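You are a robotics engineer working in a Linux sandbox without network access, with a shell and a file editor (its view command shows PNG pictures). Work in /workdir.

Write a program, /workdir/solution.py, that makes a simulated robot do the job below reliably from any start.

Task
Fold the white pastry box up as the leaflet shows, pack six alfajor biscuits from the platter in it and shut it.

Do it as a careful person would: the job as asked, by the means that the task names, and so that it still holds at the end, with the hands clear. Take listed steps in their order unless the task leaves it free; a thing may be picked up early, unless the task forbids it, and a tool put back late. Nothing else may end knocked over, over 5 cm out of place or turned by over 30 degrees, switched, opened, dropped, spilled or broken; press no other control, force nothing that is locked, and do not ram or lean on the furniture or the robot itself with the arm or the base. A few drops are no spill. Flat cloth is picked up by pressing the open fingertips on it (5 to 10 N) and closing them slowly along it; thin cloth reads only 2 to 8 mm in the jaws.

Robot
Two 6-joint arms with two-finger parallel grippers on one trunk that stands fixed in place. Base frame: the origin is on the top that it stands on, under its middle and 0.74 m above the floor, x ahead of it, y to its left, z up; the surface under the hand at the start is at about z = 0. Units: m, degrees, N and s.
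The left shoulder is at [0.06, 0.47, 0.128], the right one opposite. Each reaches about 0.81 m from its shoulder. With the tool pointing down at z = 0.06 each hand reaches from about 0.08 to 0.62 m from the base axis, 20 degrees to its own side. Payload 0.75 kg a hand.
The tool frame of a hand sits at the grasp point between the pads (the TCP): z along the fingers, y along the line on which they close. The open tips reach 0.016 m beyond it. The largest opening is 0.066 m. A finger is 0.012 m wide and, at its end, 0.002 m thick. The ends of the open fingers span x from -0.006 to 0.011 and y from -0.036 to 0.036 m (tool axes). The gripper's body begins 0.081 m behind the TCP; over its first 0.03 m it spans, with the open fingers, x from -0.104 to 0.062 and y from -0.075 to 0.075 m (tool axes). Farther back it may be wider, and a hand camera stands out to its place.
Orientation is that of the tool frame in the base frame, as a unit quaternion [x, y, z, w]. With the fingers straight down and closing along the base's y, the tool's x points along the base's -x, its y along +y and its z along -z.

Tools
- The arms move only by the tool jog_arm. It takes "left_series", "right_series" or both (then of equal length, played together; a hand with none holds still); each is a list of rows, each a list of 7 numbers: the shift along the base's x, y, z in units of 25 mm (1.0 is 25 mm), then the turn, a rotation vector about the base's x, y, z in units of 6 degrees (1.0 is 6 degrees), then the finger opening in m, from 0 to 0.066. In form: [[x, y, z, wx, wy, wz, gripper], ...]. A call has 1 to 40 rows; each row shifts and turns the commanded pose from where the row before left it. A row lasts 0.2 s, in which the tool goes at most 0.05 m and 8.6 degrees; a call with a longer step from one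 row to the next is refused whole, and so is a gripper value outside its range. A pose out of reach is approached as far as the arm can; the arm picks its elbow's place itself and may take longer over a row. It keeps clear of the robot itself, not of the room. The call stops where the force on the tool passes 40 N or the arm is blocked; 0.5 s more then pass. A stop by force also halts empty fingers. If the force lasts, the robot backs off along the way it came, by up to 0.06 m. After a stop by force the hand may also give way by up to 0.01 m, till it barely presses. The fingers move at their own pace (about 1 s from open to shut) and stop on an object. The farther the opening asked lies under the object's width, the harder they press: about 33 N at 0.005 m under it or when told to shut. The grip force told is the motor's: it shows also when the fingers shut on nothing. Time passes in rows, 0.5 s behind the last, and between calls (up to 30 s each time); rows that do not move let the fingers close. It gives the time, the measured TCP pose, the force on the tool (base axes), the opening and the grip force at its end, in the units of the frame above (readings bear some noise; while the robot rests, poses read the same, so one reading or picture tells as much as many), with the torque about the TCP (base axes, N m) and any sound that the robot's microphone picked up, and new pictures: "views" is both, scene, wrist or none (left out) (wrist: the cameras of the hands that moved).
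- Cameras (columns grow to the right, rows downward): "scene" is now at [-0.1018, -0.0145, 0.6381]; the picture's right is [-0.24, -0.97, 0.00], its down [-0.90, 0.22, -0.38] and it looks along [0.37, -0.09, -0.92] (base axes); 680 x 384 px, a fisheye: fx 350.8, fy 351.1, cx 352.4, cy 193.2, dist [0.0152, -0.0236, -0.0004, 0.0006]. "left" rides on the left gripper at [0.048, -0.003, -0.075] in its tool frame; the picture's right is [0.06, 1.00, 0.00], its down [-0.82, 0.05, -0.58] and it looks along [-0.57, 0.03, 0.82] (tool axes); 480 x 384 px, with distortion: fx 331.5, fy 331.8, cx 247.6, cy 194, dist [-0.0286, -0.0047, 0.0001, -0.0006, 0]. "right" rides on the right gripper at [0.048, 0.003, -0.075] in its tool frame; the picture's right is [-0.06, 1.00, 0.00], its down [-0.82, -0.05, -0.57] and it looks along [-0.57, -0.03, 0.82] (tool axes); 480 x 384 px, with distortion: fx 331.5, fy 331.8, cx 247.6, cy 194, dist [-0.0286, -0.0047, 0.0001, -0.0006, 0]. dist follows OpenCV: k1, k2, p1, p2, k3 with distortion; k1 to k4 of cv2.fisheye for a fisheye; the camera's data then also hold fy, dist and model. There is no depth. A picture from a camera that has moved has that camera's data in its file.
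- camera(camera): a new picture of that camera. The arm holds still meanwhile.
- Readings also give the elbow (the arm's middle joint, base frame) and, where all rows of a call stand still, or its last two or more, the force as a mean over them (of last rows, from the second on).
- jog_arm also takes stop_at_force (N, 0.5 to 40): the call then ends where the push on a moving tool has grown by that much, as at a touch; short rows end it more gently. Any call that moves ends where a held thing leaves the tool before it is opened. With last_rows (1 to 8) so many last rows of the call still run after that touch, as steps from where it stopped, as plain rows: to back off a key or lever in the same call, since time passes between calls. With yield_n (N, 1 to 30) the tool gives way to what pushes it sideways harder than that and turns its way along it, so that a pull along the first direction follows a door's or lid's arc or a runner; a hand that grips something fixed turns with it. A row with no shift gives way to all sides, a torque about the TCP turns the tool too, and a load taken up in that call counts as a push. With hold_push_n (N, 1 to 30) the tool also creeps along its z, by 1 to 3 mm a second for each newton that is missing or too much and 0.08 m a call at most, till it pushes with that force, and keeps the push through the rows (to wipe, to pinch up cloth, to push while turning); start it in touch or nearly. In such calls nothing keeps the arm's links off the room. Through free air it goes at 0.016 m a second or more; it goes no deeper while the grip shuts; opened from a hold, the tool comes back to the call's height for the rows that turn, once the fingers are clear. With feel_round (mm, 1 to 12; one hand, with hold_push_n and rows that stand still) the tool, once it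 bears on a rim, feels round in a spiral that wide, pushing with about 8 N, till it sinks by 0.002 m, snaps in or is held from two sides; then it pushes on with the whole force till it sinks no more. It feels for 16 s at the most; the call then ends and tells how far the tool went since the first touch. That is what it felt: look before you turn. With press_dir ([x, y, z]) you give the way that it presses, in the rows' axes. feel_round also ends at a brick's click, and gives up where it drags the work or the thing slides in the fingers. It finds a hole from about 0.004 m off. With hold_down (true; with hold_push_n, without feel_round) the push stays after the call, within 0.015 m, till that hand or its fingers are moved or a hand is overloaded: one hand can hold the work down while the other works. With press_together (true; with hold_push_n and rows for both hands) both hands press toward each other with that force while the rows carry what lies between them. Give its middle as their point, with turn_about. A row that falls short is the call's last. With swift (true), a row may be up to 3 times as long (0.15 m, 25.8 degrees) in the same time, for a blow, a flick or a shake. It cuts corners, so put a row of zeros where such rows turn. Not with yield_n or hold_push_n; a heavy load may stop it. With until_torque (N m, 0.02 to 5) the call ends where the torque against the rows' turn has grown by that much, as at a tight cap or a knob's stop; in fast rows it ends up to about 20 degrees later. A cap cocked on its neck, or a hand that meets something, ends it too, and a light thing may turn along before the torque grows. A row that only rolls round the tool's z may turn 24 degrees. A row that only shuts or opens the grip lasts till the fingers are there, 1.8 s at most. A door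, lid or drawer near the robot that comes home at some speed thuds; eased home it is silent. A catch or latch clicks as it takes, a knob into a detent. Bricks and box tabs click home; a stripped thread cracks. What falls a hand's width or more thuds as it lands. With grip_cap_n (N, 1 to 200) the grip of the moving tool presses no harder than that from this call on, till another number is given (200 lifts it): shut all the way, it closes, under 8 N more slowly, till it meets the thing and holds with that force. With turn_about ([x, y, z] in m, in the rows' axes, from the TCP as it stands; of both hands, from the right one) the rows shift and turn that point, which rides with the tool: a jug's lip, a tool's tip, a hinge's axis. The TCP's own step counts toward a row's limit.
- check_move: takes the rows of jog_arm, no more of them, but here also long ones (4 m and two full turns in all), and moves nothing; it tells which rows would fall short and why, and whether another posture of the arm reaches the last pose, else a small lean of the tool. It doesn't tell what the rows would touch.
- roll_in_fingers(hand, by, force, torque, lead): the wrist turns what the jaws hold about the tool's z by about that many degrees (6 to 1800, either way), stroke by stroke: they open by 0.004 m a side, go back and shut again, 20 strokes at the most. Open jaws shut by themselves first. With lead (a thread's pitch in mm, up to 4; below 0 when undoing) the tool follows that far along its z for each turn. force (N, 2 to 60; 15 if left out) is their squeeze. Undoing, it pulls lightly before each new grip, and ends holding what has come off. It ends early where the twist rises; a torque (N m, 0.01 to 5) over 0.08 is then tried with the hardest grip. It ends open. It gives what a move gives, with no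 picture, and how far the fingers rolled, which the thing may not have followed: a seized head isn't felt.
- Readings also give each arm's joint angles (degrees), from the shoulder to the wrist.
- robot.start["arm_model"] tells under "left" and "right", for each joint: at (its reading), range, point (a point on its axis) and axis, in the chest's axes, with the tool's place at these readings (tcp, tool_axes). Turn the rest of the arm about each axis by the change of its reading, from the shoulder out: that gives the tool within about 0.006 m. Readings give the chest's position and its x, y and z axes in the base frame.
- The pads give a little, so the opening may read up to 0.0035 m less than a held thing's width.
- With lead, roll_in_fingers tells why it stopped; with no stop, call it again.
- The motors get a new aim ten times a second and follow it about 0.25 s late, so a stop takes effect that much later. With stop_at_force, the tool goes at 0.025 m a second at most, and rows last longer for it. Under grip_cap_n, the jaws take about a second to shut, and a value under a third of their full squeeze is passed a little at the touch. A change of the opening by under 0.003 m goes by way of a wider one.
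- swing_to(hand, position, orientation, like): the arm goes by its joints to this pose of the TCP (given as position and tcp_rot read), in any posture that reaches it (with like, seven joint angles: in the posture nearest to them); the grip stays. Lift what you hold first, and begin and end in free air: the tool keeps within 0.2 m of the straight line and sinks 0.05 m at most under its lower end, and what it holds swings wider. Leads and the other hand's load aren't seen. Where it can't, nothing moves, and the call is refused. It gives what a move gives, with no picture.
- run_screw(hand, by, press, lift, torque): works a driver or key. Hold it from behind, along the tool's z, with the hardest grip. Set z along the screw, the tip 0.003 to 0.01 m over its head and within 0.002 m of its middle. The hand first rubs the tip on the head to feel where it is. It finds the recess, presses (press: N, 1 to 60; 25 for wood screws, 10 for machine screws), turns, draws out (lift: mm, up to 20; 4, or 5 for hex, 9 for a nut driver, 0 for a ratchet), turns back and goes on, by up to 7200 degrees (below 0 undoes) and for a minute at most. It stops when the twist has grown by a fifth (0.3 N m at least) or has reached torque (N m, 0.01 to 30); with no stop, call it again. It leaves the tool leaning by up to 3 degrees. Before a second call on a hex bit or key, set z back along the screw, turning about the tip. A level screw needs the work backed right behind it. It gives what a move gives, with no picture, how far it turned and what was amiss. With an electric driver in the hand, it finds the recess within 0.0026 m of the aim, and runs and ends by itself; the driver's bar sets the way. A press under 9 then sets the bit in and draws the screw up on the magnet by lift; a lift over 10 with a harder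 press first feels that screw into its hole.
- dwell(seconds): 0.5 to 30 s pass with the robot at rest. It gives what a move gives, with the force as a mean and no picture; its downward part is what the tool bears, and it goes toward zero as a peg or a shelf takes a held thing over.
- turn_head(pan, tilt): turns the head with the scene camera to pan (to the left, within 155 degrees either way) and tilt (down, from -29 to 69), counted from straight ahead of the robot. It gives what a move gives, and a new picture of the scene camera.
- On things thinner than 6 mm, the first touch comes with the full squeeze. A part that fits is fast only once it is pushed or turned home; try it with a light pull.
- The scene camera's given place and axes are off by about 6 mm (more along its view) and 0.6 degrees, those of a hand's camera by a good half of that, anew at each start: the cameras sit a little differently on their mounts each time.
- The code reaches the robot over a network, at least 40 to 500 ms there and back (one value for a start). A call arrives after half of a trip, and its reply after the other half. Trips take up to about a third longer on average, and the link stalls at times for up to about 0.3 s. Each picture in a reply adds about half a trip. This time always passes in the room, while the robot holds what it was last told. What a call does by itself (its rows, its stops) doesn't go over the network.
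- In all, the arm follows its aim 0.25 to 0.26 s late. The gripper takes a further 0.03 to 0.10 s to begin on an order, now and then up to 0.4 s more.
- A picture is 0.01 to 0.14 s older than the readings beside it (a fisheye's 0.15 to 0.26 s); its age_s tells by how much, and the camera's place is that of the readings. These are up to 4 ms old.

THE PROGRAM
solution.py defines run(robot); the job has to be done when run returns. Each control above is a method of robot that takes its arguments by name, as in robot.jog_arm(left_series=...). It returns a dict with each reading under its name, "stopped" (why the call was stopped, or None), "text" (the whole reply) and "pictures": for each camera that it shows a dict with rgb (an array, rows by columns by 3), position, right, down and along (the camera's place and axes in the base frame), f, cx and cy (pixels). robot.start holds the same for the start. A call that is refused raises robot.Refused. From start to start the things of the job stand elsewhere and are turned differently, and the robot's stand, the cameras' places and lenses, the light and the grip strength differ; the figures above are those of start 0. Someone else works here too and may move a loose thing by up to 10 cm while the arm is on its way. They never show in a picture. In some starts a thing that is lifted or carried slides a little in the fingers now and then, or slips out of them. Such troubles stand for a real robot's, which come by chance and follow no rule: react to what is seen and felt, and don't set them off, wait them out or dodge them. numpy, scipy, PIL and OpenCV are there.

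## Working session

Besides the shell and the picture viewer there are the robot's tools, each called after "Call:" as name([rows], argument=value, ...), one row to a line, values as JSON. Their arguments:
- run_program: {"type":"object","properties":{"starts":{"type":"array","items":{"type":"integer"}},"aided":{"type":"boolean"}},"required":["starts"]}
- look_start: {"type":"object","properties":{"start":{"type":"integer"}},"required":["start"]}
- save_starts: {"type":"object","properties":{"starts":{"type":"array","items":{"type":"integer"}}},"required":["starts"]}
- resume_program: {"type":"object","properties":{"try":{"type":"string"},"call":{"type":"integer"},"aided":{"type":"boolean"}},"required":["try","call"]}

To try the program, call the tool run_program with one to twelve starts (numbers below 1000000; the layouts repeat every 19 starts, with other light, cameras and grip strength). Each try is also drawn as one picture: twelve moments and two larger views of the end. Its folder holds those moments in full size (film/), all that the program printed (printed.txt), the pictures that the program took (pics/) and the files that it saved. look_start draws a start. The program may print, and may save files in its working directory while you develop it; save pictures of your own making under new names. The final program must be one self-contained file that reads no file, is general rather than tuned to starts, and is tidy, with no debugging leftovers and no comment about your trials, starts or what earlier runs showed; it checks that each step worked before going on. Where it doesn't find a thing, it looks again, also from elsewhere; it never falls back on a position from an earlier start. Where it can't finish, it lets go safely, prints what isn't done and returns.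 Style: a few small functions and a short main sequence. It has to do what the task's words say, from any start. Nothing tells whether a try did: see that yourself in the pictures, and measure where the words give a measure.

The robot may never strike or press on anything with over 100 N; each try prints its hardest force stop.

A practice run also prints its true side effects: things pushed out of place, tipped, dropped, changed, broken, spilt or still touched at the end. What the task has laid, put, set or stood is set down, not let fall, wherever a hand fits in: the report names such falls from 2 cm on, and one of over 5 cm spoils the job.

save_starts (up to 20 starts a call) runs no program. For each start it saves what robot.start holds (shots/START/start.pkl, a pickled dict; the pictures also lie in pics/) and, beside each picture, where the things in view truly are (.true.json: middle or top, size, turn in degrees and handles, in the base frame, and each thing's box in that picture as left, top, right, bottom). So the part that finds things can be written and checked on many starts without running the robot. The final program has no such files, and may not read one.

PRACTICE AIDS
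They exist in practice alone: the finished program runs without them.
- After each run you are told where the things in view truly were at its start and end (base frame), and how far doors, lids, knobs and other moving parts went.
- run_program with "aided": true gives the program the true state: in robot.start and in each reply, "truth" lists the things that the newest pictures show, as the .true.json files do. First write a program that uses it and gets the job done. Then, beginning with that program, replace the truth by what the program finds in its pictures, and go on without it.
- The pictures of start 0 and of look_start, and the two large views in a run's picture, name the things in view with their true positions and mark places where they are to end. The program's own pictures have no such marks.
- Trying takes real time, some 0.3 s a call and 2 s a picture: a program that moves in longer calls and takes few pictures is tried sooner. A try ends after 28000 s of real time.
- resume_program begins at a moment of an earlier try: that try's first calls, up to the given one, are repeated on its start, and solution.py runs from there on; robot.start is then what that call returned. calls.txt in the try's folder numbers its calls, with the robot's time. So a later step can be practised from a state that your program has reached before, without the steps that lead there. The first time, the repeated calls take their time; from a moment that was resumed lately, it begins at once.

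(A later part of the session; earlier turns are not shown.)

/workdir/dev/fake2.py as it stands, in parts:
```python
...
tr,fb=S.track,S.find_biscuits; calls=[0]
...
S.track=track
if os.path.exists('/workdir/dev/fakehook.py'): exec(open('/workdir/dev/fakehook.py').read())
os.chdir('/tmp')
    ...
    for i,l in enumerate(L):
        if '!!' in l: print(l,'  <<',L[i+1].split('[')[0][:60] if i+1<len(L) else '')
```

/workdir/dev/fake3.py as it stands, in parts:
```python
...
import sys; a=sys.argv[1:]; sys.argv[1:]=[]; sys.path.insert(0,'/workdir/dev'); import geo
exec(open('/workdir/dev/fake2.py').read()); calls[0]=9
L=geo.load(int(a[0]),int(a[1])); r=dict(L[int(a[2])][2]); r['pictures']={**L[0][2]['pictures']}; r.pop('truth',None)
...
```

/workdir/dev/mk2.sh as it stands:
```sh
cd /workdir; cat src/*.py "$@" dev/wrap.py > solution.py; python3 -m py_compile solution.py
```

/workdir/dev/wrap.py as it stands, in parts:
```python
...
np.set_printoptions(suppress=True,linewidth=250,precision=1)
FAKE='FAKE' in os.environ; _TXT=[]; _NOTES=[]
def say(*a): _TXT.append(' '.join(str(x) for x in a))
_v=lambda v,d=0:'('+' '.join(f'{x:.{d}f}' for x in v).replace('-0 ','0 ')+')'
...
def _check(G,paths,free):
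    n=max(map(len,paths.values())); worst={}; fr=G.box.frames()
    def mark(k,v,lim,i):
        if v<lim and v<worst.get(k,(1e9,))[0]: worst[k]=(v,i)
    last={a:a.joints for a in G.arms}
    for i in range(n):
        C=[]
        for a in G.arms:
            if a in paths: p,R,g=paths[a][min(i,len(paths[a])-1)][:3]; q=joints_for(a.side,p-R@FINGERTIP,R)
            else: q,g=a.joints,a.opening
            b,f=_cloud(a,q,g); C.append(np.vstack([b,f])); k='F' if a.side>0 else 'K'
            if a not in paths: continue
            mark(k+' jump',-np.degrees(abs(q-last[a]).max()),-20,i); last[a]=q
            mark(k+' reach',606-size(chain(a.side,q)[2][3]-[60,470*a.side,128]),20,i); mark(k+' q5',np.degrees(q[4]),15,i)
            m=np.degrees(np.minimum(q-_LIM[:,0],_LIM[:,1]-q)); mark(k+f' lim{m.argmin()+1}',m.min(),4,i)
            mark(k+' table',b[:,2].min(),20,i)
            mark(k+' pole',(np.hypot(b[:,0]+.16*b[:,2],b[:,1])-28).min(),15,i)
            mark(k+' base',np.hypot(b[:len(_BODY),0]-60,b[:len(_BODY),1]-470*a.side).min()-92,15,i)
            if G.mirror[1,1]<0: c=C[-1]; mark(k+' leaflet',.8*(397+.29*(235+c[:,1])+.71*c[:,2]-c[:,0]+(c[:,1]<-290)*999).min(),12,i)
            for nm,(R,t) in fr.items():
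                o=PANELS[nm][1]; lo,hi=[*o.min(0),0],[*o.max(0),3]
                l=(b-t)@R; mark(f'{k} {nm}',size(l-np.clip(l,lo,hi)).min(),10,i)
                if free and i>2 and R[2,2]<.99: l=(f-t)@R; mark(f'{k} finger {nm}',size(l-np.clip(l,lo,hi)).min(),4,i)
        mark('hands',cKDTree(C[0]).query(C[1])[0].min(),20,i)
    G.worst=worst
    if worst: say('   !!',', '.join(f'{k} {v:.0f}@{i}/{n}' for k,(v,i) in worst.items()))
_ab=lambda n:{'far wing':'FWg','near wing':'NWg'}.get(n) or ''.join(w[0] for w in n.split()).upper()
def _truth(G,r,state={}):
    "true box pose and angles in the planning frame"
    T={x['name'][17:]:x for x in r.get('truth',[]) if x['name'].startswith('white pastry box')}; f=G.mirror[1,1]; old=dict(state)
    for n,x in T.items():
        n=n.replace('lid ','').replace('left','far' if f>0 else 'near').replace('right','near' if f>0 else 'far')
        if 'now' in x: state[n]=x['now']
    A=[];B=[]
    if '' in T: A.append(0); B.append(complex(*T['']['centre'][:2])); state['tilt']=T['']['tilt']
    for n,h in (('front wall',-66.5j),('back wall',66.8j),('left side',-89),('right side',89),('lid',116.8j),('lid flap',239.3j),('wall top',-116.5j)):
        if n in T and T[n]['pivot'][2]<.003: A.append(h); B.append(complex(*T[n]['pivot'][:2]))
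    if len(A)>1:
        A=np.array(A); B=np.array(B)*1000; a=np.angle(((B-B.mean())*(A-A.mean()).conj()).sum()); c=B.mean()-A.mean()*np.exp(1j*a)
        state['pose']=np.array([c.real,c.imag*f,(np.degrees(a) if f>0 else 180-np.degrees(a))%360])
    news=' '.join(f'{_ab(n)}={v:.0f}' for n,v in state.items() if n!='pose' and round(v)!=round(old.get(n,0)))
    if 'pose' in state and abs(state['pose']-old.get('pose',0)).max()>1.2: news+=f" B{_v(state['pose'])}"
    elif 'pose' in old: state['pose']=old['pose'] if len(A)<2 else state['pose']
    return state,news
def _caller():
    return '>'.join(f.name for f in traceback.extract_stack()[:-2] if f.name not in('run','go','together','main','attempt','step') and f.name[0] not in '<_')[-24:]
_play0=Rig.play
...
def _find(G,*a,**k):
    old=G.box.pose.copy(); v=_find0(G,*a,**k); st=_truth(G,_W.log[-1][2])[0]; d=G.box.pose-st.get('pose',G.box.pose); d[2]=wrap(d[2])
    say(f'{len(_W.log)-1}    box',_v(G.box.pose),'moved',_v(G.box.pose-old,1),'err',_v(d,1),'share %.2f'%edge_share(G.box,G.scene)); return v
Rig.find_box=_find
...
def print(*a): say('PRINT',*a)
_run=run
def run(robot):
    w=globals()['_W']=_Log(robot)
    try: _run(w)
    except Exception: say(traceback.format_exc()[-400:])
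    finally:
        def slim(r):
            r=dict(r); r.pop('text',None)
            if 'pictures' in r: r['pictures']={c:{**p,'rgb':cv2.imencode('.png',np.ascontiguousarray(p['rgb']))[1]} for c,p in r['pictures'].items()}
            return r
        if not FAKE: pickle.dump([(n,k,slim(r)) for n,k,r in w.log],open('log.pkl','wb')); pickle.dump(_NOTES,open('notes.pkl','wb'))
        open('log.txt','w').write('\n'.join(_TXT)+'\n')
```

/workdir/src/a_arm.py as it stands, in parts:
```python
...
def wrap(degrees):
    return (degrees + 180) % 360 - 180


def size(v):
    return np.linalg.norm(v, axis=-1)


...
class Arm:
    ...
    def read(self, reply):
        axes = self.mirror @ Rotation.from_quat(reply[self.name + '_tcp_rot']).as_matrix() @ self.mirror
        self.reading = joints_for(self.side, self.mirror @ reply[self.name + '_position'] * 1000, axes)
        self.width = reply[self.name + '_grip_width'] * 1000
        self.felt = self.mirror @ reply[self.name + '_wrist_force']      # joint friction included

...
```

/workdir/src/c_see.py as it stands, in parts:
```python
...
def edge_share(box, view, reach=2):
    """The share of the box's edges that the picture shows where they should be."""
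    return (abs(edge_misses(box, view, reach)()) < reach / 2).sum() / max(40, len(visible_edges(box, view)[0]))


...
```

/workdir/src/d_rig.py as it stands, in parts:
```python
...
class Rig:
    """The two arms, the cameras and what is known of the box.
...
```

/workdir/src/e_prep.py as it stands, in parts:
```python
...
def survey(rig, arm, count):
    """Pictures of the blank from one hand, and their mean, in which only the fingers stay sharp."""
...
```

```bash
cd /workdir; cat dev/fakehook.py; python3 - <<'E'
s=open('dev/wrap.py').read()
s=s.replace("mark(k+' pole',(np.hypot(b[:,0]+.16*b[:,2],b[:,1])-28).min(),15,i)","mark(k+' pole',(np.hypot(b[:,0]+.16*b[:,2],b[:,1])-28-12*(b[:,2]<110)).min(),15,i)")
s=s.replace("""'share %.2f'%edge_share(G.box,G.scene)); return v""","""'share %.2f'%edge_share(G.box,G.scene),*[f'{_ab(n)} {G.box.angle[n]:.0f}/{st.get(n,0):.0f}' for w in a for n in w[0]]); return v
_att0=Rig.attempt
def _att(G,action,*a,**k):
    say('##',action.__name__,*[x for x in a if isinstance(x,str)],G.effort); return _att0(G,action,*a,**k)
Rig.attempt=_att
_packed0=packed
def packed(G):
    v=_packed0(G); say('   packed',*[_v(p) for p in v]); return v""")
s=s.replace("f.name not in('run','go','together','main','attempt','step')","f.name not in('run','go','together','main','attempt','step','work','fold_tray','fold_lid','get_ready')")
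s=s.replace("""    news=' '.join(""","""    bis=[f"b{_v(np.array(x['centre'])*[1000,1000*f,1000])}" for x in r.get('truth',[]) if x['name'].startswith('alfajor') and min([size(np.array(x['centre'])-c) for c in _BIS]+[1])>.003 and not _BIS.append(np.array(x['centre']))]
    news=' '.join(""").replace("    return state,news\n","    return state,news+' '+' '.join(bis) if bis else news\n").replace("_TXT=[];","_TXT=[]; _BIS=[];")
s=s.replace("    try: _run(w)\n    except Exception:","    try: _run(w)\n    except Exception:")
open('dev/wrap.py','w').write(s)
open('dev/fakehook.py','w').write('''S.calibrate=lambda rig,n:[S.survey(rig,a,n) for a in rig.arms]
S.edge_share=lambda *a:1
S.gauge=lambda box,view,choices: box.angle.update(S.FRONT_WAYS[-1]) if choices[0] is S.FRONT_WAYS else None
S.check_held=lambda a:None
def _pk(G,o=S._packed0):
    o(G); return np.zeros((6,2))
S._packed0=_pk
def _fb(view,middle=(220,0,26),half=400,cell=1.5):
    return fb(view) if half==400 else np.array([[*middle,1.]])
S.find_biscuits=_fb
''')
s=open('dev/fake2.py').read()
s=s.replace("if '!!' in l: print(l,'  <<',L[i+1].split('[')[0][:60] if i+1<len(L) else '')","if '!!' in l or 'PRINT' in l or 'Error' in l: print(l,'  <<',L[i+1].split('e(')[0][:60] if i+1<len(L) else '')")
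open('dev/fake2.py','w').write(s)
E
bash dev/mk2.sh; (python3 dev/fake2.py 13 > /tmp/f13 2>&1 &  python3 dev/fake2.py 5 > /tmp/f5 2>&1; wait); cut -c1-150 /tmp/f13; cut -c1-150 /tmp/f5
```

```text
def cal(rig,count):
    for a in rig.arms: S.survey(rig,a,count)
S.calibrate=cal
def fbis(view,middle=(220,0,26),**k):
    return np.array([[*middle,1.]]) if view.carrier else fb(view,middle,**k)
S.find_biscuits=fbis
pk=S.pick
S.pick=lambda *a:pk(*a) or True
== start 13 time 763 calls 355
   !! F reach 17@0/19   << 1 t4 begin>park F(280 280 150) 
   !! K base 14@13/20   << 17 t37 survey>look_at>over K(104 -265 144) 
   !! K base 13@1/23   << 19 t42 survey>park K(280 -370 150) 
   !! K base 14@13/20   << 49 t109 survey>look_at>over K(104 -265 144) 
   !! K base 8@1/10   << 51 t112 survey>look_at>over K(207 -330 55) 
   !! K leaflet 12@8/9   << 73 t156 fold_side>bend>over K(335 -173 1) 
   !! K base 14@10/12, K jump -27@11/12   << 120 t271 fold_ear K(176 -233 23) 
   !! K jump -20@0/10   << 121 t273 fold_ear K(154 -157 23) 
   !! F pole 14@6/11   << 142 t323 fold_ear F(176 -47 23) 
   !! hands 14@7/8   << 143 t325 fold_ear F(154 -123 23) 
   !! hands 18@1/2   << 166 t380 fold_front>roll_front F(218 -88 6) 
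   !! hands 18@0/2   << 167 t381 fold_front>roll_front F(218 -82 5) 
   !! F near back ear 3@19/20   << 203 t458 fold_wing>hold>over F(165 -187 10) 
   !! F near back ear 0@0/4   << 204 t460 fold_wing>hold F(165 -187 3) 
   !! F near back ear 0@0/1   << 205 t461 fold_wing>hold F(165 -187 3) 
   !! F near back ear 0@0/1   << 206 t462 fold_wing>hold F(165 -187 3) 
   !! F near back ear 0@0/5   << 209 t467 fold_wing>peel K(279 -212 5) 
   !! F near back ear 0@0/5   << 211 t472 fold_wing>peel K(280 -212 35) 
   !! K leaflet 11@8/9   << 212 t475 fold_wing>bend>over K(321 -227 1) 
   !! hands 10@14/15   << 215 t482 fold_wing>bend K(238 -227 6) 
   !! hands 13@0/8   << 216 t484 fold_wing>bend K(282 -227 29) 
   !! F near back ear 0@0/7   << 217 t487 lift F(165 -187 72) 
   !! F far back ear 3@19/20   << 220 t496 fold_wing>hold>over F(205 -187 10) 
   !! F far back ear 0@1/4   << 221 t497 fold_wing>hold F(205 -187 3) 
   !! F far back ear 0@0/1   << 222 t498 fold_wing>hold F(205 -187 3) 
   !! F far back ear 0@0/1   << 223 t499 fold_wing>hold F(205 -187 3) 
   !! hands 13@5/15   << 224 t503 fold_wing>peel>over K(84 -212 14) 
   !! F far back ear 0@0/5   << 226 t506 fold_wing>peel K(91 -212 5) 
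   !! F far back ear 0@0/5   << 228 t511 fold_wing>peel K(90 -212 35) 
   !! hands 10@14/15   << 232 t521 fold_wing>bend K(133 -227 6) 
   !! hands 13@0/8   << 233 t523 fold_wing>bend K(88 -227 29) 
   !! F far back ear 0@0/7   << 234 t525 lift F(205 -187 72) 
   !! F reach 17@16/21   << 243 t550 fold_flap>hold>over F(257 -186 10) 
   !! F reach 16@6/7   << 257 t577 lift F(257 -186 72) 
   !! K table 13@8/10, K flap 10@9/10   << 274 t614 raise_back K(262 -225 23) 
   !! K flap 0@4/5   << 275 t616 raise_back K(259 -200 58) 
   !! K flap 0@0/4   << 276 t617 raise_back K(255 -173 86) 
   !! K flap 1@1/3   << 277 t619 raise_back K(252 -152 101) 
   !! K flap 0@1/3   << 278 t620 raise_back K(248 -125 112) 
   !! K flap 0@9/12   << 281 t626 raise_back K(259 -203 55) 
PRINT fill_beds: the place is out of reach   <<    !! F reach 6@7/8
   !! F reach 6@7/8   << 321 t707 pack>let_go F(239 -59 121) 
   !! F reach 6@0/1   << 322 t708 pack>lift F(239 -59 121) 
   !! F reach 14@16/21   << 325 t716 cked>packed>look_at>over F(202 -37 157) 
   !! F reach 14@0/1   << 327 t717 pack F(202 -37 157) 
   !! F q5 14@23/24   << 328 t723 shut>shut_lid>over F(227 27 65) 
   !! F q5 13@1/5   << 329 t725 shut>shut_lid F(227 27 57) 
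   !! K flap 5@3/4   << 332 t733 shut>shut_lid K(254 -170 71) 
   !! K lid 1@1/4, K flap 0@1/4   << 333 t735 shut>shut_lid K(250 -141 82) 
   !! K lid 0@0/3, K flap 0@0/3, K far wing 0@1/3   << 334 t736 shut>shut_lid K(247 -115 86) 
   !! K lid 0@1/2, K flap 0@0/2, K far wing 0@0/2   << 335 t737 shut>shut_lid K(244 -97 83) 
   !! K lid 0@1/2, K flap 0@0/2, K far wing 0@0/2   << 336 t738 shut>shut_lid K(243 -86 78) 
   !! K lid 0@0/1, K flap 5@0/1, K far wing 9@0/1   << 337 t739 shut>shut_lid K(242 -80 71) 
   !! K lid 0@0/2, K flap 7@1/2, K far wing 6@1/2   << 338 t740 shut>shut_lid K(241 -76 64) 
   !! F q5 13@0/10   << 339 t743 shut>shut_lid F(226 35 127) 
   !! K lid 1@0/2, K flap 7@1/2, K far wing 6@1/2   << 340 t744 shut>shut_lid F(226 32 117) 
   !! K lid 1@1/2, K flap 7@0/2, K far wing 6@0/2   << 341 t745 shut>shut_lid F(226 28 107) 
   !! K lid 1@0/2, K flap 7@1/2, K far wing 6@1/2   << 342 t746 shut>shut_lid F(227 21 101) 
   !! K lid 0@0/2, K far wing 8@0/2   << 343 t747 shut>shut_lid F(228 17 93) 
   !! K lid 3@0/2   << 344 t748 shut>shut_lid F(228 19 81) 
PRINT The box is folded, packed with six biscuits and shut.   << 
== start 5 time 816 calls 371
   !! K base 14@13/20   << 15 t36 survey>look_at>over K(104 -265 144) 
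   !! K base 13@1/23   << 17 t41 survey>park K(280 -370 150) 
   !! K base 14@13/20   << 66 t161 survey>look_at>over K(104 -265 144) 
   !! K base 8@1/10   << 68 t163 survey>look_at>over K(207 -330 55) 
   !! K base 14@15/21   << 104 t245 bring_box>drag F(186 -136 13) 
   !! K base 14@1/4   << 105 t246 bring_box>drag F(186 -136 3) 
   !! K base 13@10/12, K jump -28@11/12   << 143 t337 fold_ear K(176 -234 23) 
   !! K jump -20@0/10   << 144 t339 fold_ear K(154 -158 23) 
   !! F pole 14@6/11   << 165 t389 fold_ear F(176 -48 23) 
   !! hands 14@7/8   << 166 t391 fold_ear F(154 -124 23) 
   !! F jump -20@0/11   << 184 t440 fold_front>raise_front F(218 -48 65) 
   !! hands 18@1/2   << 189 t446 fold_front>roll_front F(218 -89 6) 
   !! hands 18@0/2   << 190 t447 fold_front>roll_front F(218 -83 5) 
   !! F reach 19@2/3   << 194 t453 fold_front>lift F(218 -78 72) 
   !! F reach 19@0/2   << 196 t456 lift F(218 -78 72) 
   !! F near back ear 3@19/20   << 226 t524 fold_wing>hold>over F(165 -200 10) 
   !! F near back ear 0@0/4   << 227 t526 fold_wing>hold F(165 -200 3) 
   !! F near back ear 0@0/1   << 228 t527 fold_wing>hold F(165 -200 3) 
   !! F near back ear 0@0/1   << 229 t528 fold_wing>hold F(165 -200 3) 
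   !! F near back ear 0@0/5   << 232 t533 fold_wing>peel K(279 -225 5) 
   !! F near back ear 0@0/5   << 234 t538 fold_wing>peel K(280 -225 35) 
   !! hands 10@14/15   << 238 t548 fold_wing>bend K(237 -240 6) 
   !! hands 13@0/8   << 239 t550 fold_wing>bend K(282 -240 29) 
   !! F near back ear 0@0/7   << 240 t553 lift F(165 -200 72) 
   !! F far back ear 3@19/20   << 243 t562 fold_wing>hold>over F(205 -200 10) 
   !! F far back ear 0@0/4   << 244 t564 fold_wing>hold F(205 -200 3) 
   !! F far back ear 0@0/1   << 245 t564 fold_wing>hold F(205 -200 3) 
   !! F far back ear 0@0/1   << 246 t565 fold_wing>hold F(205 -200 3) 
   !! hands 13@5/15   << 247 t569 fold_wing>peel>over K(84 -225 14) 
   !! F far back ear 0@0/5   << 249 t572 fold_wing>peel K(91 -225 5) 
   !! F far back ear 0@0/5   << 251 t577 fold_wing>peel K(90 -225 35) 
   !! hands 10@14/15   << 255 t587 fold_wing>bend K(132 -240 6) 
   !! hands 13@0/8   << 256 t589 fold_wing>bend K(88 -240 29) 
   !! F far back ear 0@0/7   << 257 t591 lift F(205 -200 72) 
   !! F reach 3@16/21   << 266 t616 fold_flap>hold>over F(257 -200 10) 
   !! F reach 13@0/4   << 267 t618 fold_flap>hold F(257 -200 3) 
   !! F reach 13@0/1   << 268 t619 fold_flap>hold F(257 -200 3) 
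   !! F reach 13@0/1   << 269 t619 fold_flap>hold F(257 -200 3) 
   !! F reach 13@0/5   << 272 t626 fold_flap>peel K(272 -311 2) 
   !! F reach 13@0/5   << 274 t632 fold_flap>peel K(272 -309 35) 
   !! F reach 3@6/7   << 280 t644 lift F(257 -200 72) 
   !! F reach 20@0/22   << 281 t649 park F(280 280 150) 
   !! K table 13@8/10, K flap 10@9/10   << 297 t681 raise_back K(262 -239 23) 
   !! K flap 0@4/5   << 298 t683 raise_back K(259 -215 58) 
   !! K flap 0@0/4   << 299 t684 raise_back K(255 -188 86) 
   !! K flap 1@1/3   << 300 t685 raise_back K(252 -166 101) 
   !! K flap 0@1/3   << 301 t687 raise_back K(248 -139 112) 
   !! K flap 0@9/12   << 304 t692 raise_back K(259 -217 55) 
   !! F reach 7@13/18   << 313 t712 >fill_beds>set_down>over F(292 -66 35) 
   !! F reach 16@0/4   << 314 t713 pack>fill_beds>set_down F(292 -66 13) 
   !! F reach 9@5/6   << 315 t715 pack>fill_beds>set_down F(283 -67 68) 
   !! F reach 13@14/19   << 320 t727 >fill_beds>set_down>over F(185 -81 35) 
   !! F reach 11@5/6   << 322 t730 pack>fill_beds>set_down F(195 -80 68) 
PRINT fill_beds: the place is out of reach   << 337 t760 pack>let_go F(197 -29 122) 
   !! F reach 2@17/22   << 341 t770 cked>packed>look_at>over F(202 -52 157) 
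   !! F reach 2@0/1   << 343 t771 pack F(202 -52 157) 
   !! F reach 14@0/24, F q5 14@23/24   << 344 t777 shut>shut_lid>over F(227 12 65) 
   !! F q5 13@1/5   << 345 t778 shut>shut_lid F(227 12 57) 
   !! K flap 5@3/4   << 348 t787 shut>shut_lid K(254 -184 71) 
   !! K lid 1@1/4, K flap 0@1/4   << 349 t788 shut>shut_lid K(250 -155 82) 
   !! K lid 0@0/3, K flap 0@0/3, K far wing 0@1/3   << 350 t789 shut>shut_lid K(247 -129 86) 
   !! K lid 0@1/2, K flap 0@0/2, K far wing 0@0/2   << 351 t790 shut>shut_lid K(244 -112 83) 
   !! K lid 0@1/2, K flap 0@0/2, K far wing 0@0/2   << 352 t792 shut>shut_lid K(243 -101 78) 
   !! K lid 0@0/1, K flap 5@0/1, K far wing 9@0/1   << 353 t792 shut>shut_lid K(242 -94 71) 
   !! K lid 0@0/2, K flap 7@1/2, K far wing 6@1/2   << 354 t794 shut>shut_lid K(241 -91 64) 
   !! F q5 13@0/10   << 355 t796 shut>shut_lid F(226 20 127) 
   !! K lid 1@1/2, K flap 7@0/2, K far wing 6@0/2   << 356 t797 shut>shut_lid F(226 18 117) 
   !! K lid 1@1/2, K flap 7@0/2, K far wing 6@0/2   << 357 t798 shut>shut_lid F(226 14 107) 
   !! K lid 1@0/2, K flap 7@1/2, K far wing 6@1/2   << 358 t800 shut>shut_lid F(227 7 101) 
   !! K lid 0@0/2, K far wing 8@0/2   << 359 t801 shut>shut_lid F(228 3 93) 
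   !! K lid 3@0/2   << 360 t802 shut>shut_lid F(228 5 81) 
PRINT The box is folded, packed with six biscuits and shut.   << 
```

```bash
cd /workdir; ls; wc -l src/*.py dev/wrap.py dev/fake2.py; cat src/a_arm.py src/b_box.py
```

```text
__pycache__
dev
pics
runs
shots
solution.py
src
start0
view
  195 src/a_arm.py
  140 src/b_box.py
  246 src/c_see.py
  139 src/d_rig.py
  142 src/e_prep.py
  161 src/f_fold.py
  114 src/g_lid.py
   73 src/h_pack.py
   68 src/z_main.py
  123 dev/wrap.py
   33 dev/fake2.py
 1434 total
"""Fold the pastry box, pack six alfajores in it and shut it.

Lengths are in mm and card angles in degrees. The work is planned in a frame with the platter on the
robot's left; with the platter on the right, all readings and commands are mirrored.
"""
from collections import namedtuple
from copy import copy
from itertools import permutations

import cv2
import numpy as np
from scipy.ndimage import map_coordinates
from scipy.spatial.transform import Rotation

UP = np.array([0, 0, 1.])


class Trouble(Exception):
    """A step did not go as planned."""


# ---------------------------------------------------------------- geometry

def sin(degrees):
    return np.sin(np.radians(degrees))


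def cos(degrees):
    return np.cos(np.radians(degrees))


def heading(degrees):
    return np.array([cos(degrees), sin(degrees)])


def wrap(degrees):
    return (degrees + 180) % 360 - 180


def size(v):
    return np.linalg.norm(v, axis=-1)


def unit(v):
    return np.asarray(v) / size(v)[..., None]


def turn(vector):
    return cv2.Rodrigues(np.array(vector, float))[0]


def rotvec(matrix):
    return Rotation.from_matrix(matrix).as_rotvec()


def yawed(degrees):
    return turn(np.radians(degrees) * UP)


# ---------------------------------------------------------------- arms

JOINT_AXES = np.eye(3)[[2, 1, 1, 0, 1, 0]]
LINKS = np.array([[0, 0, 0], [59.55, 0, 300], [300, 0, 0], [0, 0, 0], [0, 0, 0], [200, 0, 0]])
TOOL_AXES = np.array([[0, 0, 1.], [0, 1, 0], [-1, 0, 0]])
FINGERTIP = np.array([4, 0, 16.])                    # between the ends of the fingers, in the tool frame
GIVE = np.radians([.32, .21, .15, .42, .45, .8])     # of each joint under 1 N m

# Fingertip place, tool axes, opening, force to exert, and the least number of rows to get there.
Aim = namedtuple('Aim', 'place axes opening force rows', defaults=(None, None, None, (0, 0, 0), 1))


def chain(side, joints):
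    """The TCP, the tool axes, and a point on and the direction of each joint axis."""
    place, axes, points, directions = np.array([60, 470. * side, 128]), np.eye(3), [], []
    for angle, axis, link in zip(joints, JOINT_AXES, LINKS):
        points.append(place)
        directions.append(axes @ axis)
        axes = axes @ turn(angle * axis)
        place = place + axes @ link
    return place, axes @ TOOL_AXES, np.array(points), np.array(directions)


def joints_for(side, tcp, axes):
    """The joint angles, elbow up, for a pose of the TCP."""
    x, y, z = tcp - 200 * axes[:, 2] - [60, 470 * side, 128]
    upper, bend, span = size(LINKS[1]), np.arctan2(59.55, 300), size([x, y, z])
    if span > upper + 304:
        raise Trouble('the place is out of reach')
    span = min(span, upper + 299.9)
    waist = np.arctan2(y, x)
    shoulder = np.arctan2(np.hypot(x, y), z) - np.arccos((upper**2 + span**2 - 300**2) / (2 * upper * span)) - bend
    elbow = np.pi / 2 - np.arccos((upper**2 + 300**2 - span**2) / (600 * upper)) + bend
    w = turn([0, -shoulder - elbow, 0]) @ turn(-waist * UP) @ axes @ TOOL_AXES.T
    return np.array([waist, shoulder, elbow, np.arctan2(w[1, 0], -w[2, 0]),
                     np.arccos(np.clip(w[0, 0], -1, 1)), np.arctan2(w[0, 1], w[0, 2])])


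def sag_and_friction(tcp, axes, points, directions):
    """How far each joint sags under the arm's weight, and how far it trails by friction."""
    torque = np.zeros(6)
    for centre, mass, joints in ((.35 * points[1] + .65 * points[2], .8, 2),
                                 (.47 * points[2] + .53 * points[3], .65, 3),
                                 (tcp + axes @ [-12, 0, -125], .9, 6)):
        torque[:joints] += (directions * np.cross(centre - points, -9.81e-3 * mass * UP)).sum(1)[:joints]
    return (np.radians(torque * [0, .148, .1, 0, 0, 0]),
            np.radians([.15, .544, .327, .124, .207, .11] + abs(torque) * [0, .076, .022, 0, 0, 0]))


class Arm:
    """Turns aims for the fingertips into rows that allow for sag, friction and the joints' zero errors."""

    def __init__(self, side, mirror, reply):
        self.side, self.mirror = side, mirror
        self.name = 'left' if side * mirror[1, 1] > 0 else 'right'
        self.zero = np.zeros(6)      # error of each joint reading
        self.mount = np.zeros(6)     # shift and turn of the hand camera
        self.table = 1.5             # height at which the fingertips last met the table
        self.read(reply)
        self.opening = min(66., max(0., self.width))
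        self.anchor()

    def read(self, reply):
        axes = self.mirror @ Rotation.from_quat(reply[self.name + '_tcp_rot']).as_matrix() @ self.mirror
        self.reading = joints_for(self.side, self.mirror @ reply[self.name + '_position'] * 1000, axes)
        self.width = reply[self.name + '_grip_width'] * 1000
        self.felt = self.mirror @ reply[self.name + '_wrist_force']      # joint friction included

    def anchor(self):
        """Plan on from where the arm is, as the robot does after a stop."""
        self.joints, self.sent = self.reading + self.zero, chain(self.side, self.reading)[:2]
        self.trail, self.load, self.bias, self.force = np.zeros(6), np.zeros(6), np.zeros(6), np.zeros(3)

    def rezero(self):
        """Plan on from where the arm is, after its zero errors have been estimated anew."""
        self.joints = self.reading + self.zero

    def planned(self):
        tcp, axes = chain(self.side, self.joints)[:2]
        return tcp + axes @ FINGERTIP, axes

    def measured(self):
        tcp, axes = chain(self.side, self.reading + self.zero)[:2]
        return tcp + axes @ FINGERTIP, axes

    def learn(self):
        """After a move through free air, take what it missed by into account for the next ones."""
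        (aim, aim_axes), (place, axes) = self.planned(), self.measured()
        if size(place - aim) < 9:
            tcp, _, points, directions = chain(self.side, self.joints)
            miss = self.reading + self.zero - self.joints
            self.bias += .7 * miss @ np.hstack([np.cross(directions, tcp - points), directions])
        else:
            self.sent = (self.sent[0] + place - aim - (axes - aim_axes) @ FINGERTIP, axes @ aim_axes.T @ self.sent[1])

    def path(self, *aims, step=25, swing=5.5):
        """Straight lines through the aims, in steps of at most so many mm and degrees."""
        last, path = Aim(*self.planned(), self.opening, self.force), []
        for aim in aims:
            aim = Aim(*[np.asarray(old if new is None else new, float) for old, new in zip(last, aim)])
            rotation = rotvec(aim.axes @ last.axes.T)
            rows = np.ceil(max(aim.rows, size(aim.place - last.place) / step, np.degrees(size(rotation)) / swing,
                               size(aim.force - last.force) / 8))
            for t in np.arange(1, rows + 1) / rows:
                path.append(Aim(last.place + t * (aim.place - last.place), turn(t * rotation) @ last.axes,
                                last.opening + t * (aim.opening - last.opening),
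                                last.force + t * (aim.force - last.force)))
            last = aim
        return path

    def row(self, aim):
        """The row of jog_arm that leads to the next point of a path."""
        joints = joints_for(self.side, aim.place - aim.axes @ FINGERTIP, aim.axes)
        links = chain(self.side, joints)
        sag, friction = sag_and_friction(*links)
        load = GIVE * (np.cross(links[3], aim.place - links[2]) @ aim.force) / 1000
        self.trail = np.clip(self.trail - 8 * (joints + load - self.joints - self.load), -friction, friction)
        self.joints, self.load, self.opening, self.force = joints, load, aim.opening, aim.force
        tcp, axes = chain(self.side, joints - self.zero - self.trail - sag + load)[:2]
        tcp, axes = tcp - self.bias[:3], turn(-self.bias[3:]) @ axes
        shift, rotation = tcp - self.sent[0], np.degrees(rotvec(axes @ self.sent[1].T))
        self.sent = tcp, axes
        return np.r_[self.mirror @ shift / 25, self.mirror[1, 1] * self.mirror @ rotation / 6,
                     np.clip(aim.opening / 1000, 0, .066)]

    def bulk(self):
        """Spheres (x, y, z, radius) that cover the arm, for telling what it hides."""
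        tcp, axes, points, _ = chain(self.side, self.reading + self.zero)
        links = [[*a + t * (b - a), 50] for a, b in zip(points[1:3], points[2:4]) for t in np.linspace(0, 1, 7)]
        gap = self.width / 2
        hand = [(0, 0, -200, 50), (0, 0, -150, 50), (-70, 0, -108, 48), (35, 0, -90, 38), (0, 55, -96, 42),
                (0, -55, -96, 42)] + [(5, s * (gap + r / 2), z, r) for s in (-1, 1)
                                      for z, r in ((10, 12), (-8, 16), (-30, 22), (-60, 30))]
        return links + [[*tcp + axes @ ball[:3], ball[3]] for ball in hand] + [[*points[0, :2], 10, 105]]


# ---------------------------------------------------------------- the box

def both_halves(*points):
    return [(-points[0][0], points[0][1]), *points, *[(-x, y) for x, y in points[:0:-1]]]


def cut_blank():
    """Parent and outline of each panel of the flat blank (x to its right, y toward the lid), hinge first."""
    panels = {
        'floor': (None, both_halves((89, -66.5), (89, 66.8))),
        'front wall': ('floor', both_halves((90.5, -66.5), (90.5, -116.5))),
        'wall top': ('front wall', both_halves((86.4, -116.5), (86.4, -123.4))),
        'inner wall': ('wall top', both_halves((86.4, -123.4), (83.5, -169.5), (67.5, -169.5), (65.5, -172.4),
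                                               (32.5, -172.4), (30.5, -169.5))),
        'back wall': ('floor', both_halves((89.3, 66.8), (89.3, 116.8))),
        'lid': ('back wall', both_halves((85.2, 116.8), (85.2, 239.3))),
        'flap': ('lid', both_halves((80.6, 239.3), (68.5, 281.3)))}
    for name, sign in (('far', -1), ('near', 1)):
        for part, parent, outline in (
                ('side', 'floor', [(89, -63.2), (89, 63.2), (139.4, 63.2), (139.4, -63.2)]),
                ('front ear', name + ' side', [(92.4, -63.2), (137.4, -63.2), (137.4, -102), (127.3, -121.3), (92.4, -121.3)]),
                ('back ear', name + ' side', [(92.4, 63.2), (137.4, 63.2), (137.4, 102), (127.3, 122), (92.4, 122)]),
                ('wing', 'lid', [(85, 235.1), (85, 123.8), (100.9, 131.5), (114.9, 148.6), (126.7, 171.2), (126.7, 218.6)])):
            panels[f'{name} {part}'] = parent, [(sign * x, y) for x, y in outline]
    return {name: (parent, np.array(outline, float)) for name, (parent, outline) in panels.items()}


PANELS = cut_blank()
CARD = 3             # thickness
SLOT = (32, -57.3), (66, -57.3), (66, -61.7), (32, -61.7)
MAP_SCALE, MAP_MIDDLE = 2, 600


def draw_blank():
    image = np.full((2 * MAP_MIDDLE, 2 * MAP_MIDDLE), 255, np.uint8)
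    for index, (_, outline) in enumerate(PANELS.values()):
        cv2.fillPoly(image, [np.round(outline * MAP_SCALE + MAP_MIDDLE).astype(np.int32)], index)
    return image


BLANK_MAP = draw_blank()


def panel_at(points):
    """Index of the panel at each point of the flat blank, 255 off the blank."""
    cells = np.clip(np.round(points[..., :2] * MAP_SCALE + MAP_MIDDLE), 0, 2 * MAP_MIDDLE - 1).astype(int)
    return BLANK_MAP[cells[..., 1], cells[..., 0]]


def rim_points():
    """Panel index, place and outward direction of points spread along the rims of all panels."""
    rows = []
    for index, (_, outline) in enumerate(PANELS.values()):
        ends = np.roll(outline, -1, 0)
        sense = np.sign((outline[:, 0] * ends[:, 1] - outline[:, 1] * ends[:, 0]).sum())
        for a, b in zip(outline, ends):
            count, (dx, dy) = int(size(b - a) / 4.5), sense * unit(b - a)
            rows += [[index, *a + (b - a) * (i + .5) / count, 0, dy, -dx, 0] for i in range(count)]
    rows = np.array(rows)
    return rows[:, 0].astype(int), rows[:, 1:4], rows[:, 4:]


RIM_PANEL, RIM_PLACE, RIM_OUT = rim_points()
RIM_IS_CUT = panel_at(RIM_PLACE + RIM_OUT) == 255


def flat_hinge(name):
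    """The middle of a panel's hinge and the way from there into the panel, on the flat blank."""
    outline = PANELS[name][1]
    middle, (dx, dy) = outline[:2].mean(0), unit(outline[1] - outline[0])
    return np.array([*middle, CARD / 2]), np.array([dy, -dx, 0]) * np.sign((outline[2] - middle) @ [dy, -dx])


HINGES = {name: flat_hinge(name) for name in PANELS}


class Box:
    """Where the box lies and how far each of its creases is folded."""

    def __init__(self, pose):
        self.pose = np.array(pose, float)      # x, y, yaw
        self.angle = dict.fromkeys(PANELS, 0.)

    @property
    def axes(self):
        return yawed(self.pose[2])

    def at(self, *point):
        return np.array([*self.pose[:2], 0]) + self.axes @ np.hstack(point)

    def tool(self, toward, lean, closing, camera):
        """Tool axes: leaning so as to point toward a direction of the box, closing along another,
        with the hand camera looking toward a third."""
        z = unit([*toward, 0]) * sin(lean) - UP * cos(lean)
        y = unit([*closing, 0] - z * (z[:2] @ closing))
        y *= -np.sign(np.cross(y, z)[:2] @ camera)
        return self.axes @ np.column_stack([np.cross(y, z), y, z])

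    def frames(self):
        """For each panel, the turn and shift that take points of the flat blank to their present place."""
        frames = {'floor': (self.axes, self.at(0, 0, 0))}
        for name, (parent, _) in list(PANELS.items())[1:]:
            (axes, shift), (middle, out) = frames[parent], HINGES[name]
            fold = turn(np.radians(self.angle[name]) * np.array([out[1], -out[0], 0]))
            frames[name] = axes @ fold, shift + axes @ (middle - fold @ middle)
        return frames

    def hinge(self, name, along=0):
        """A point on a panel's hinge, and the outward and upward directions of the unfolded panel."""
        (axes, shift), (middle, out) = self.frames()[PANELS[name][0]], HINGES[name]
        return shift + axes @ (middle + along * abs(np.cross(out, UP))), axes @ out, axes[:, 2]

    def rims(self):
        """The rim points in the base frame, midway through the card, and each one's panel axes."""
        axes, shifts = (np.array(part)[RIM_PANEL] for part in zip(*self.frames().values()))
        return shifts + np.einsum('nij,nj->ni', axes, RIM_PLACE + CARD / 2 * UP), axes

    def first_hit(self, eye, points, skip=None):
        """How far along the line from the eye (0) to each point (1) it first meets card."""
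        nearest = np.full(len(points), np.inf)
        for index, (axes, shift) in enumerate(self.frames().values()):
            start, rays = (eye - shift) @ axes, (points - eye) @ axes
            t = (CARD / 2 - start[2]) / (rays[:, 2] + 1e-9)
            hit = (t > 0) & (panel_at(start + t[:, None] * rays) == index) & (skip != index)
            nearest[hit] = np.minimum(nearest, t)[hit]
        return nearest

    def edges(self, eye):
        """The rim points that show as an edge from the eye, a step outward from each, and their panels."""
        points, axes = self.rims()
        rays, out, face = unit(points - eye), np.einsum('nij,nj->ni', axes, RIM_OUT), axes[:, :, 2]
        points = points - CARD / 2 * face * np.sign((face * rays).sum(1))[:, None]
        across = unit(np.cross(np.cross(face, out), rays))
        across *= np.sign((across * out).sum(1))[:, None]
        against_table = np.isinf(self.first_hit(eye, points + 4 * across))
        shows_cut = RIM_IS_CUT & ((out * rays).sum(1) < -.45)
        shown = (against_table | shows_cut) & (self.first_hit(eye, points, RIM_PANEL) > .992)
        return points[shown], across[shown], RIM_PANEL[shown]
```

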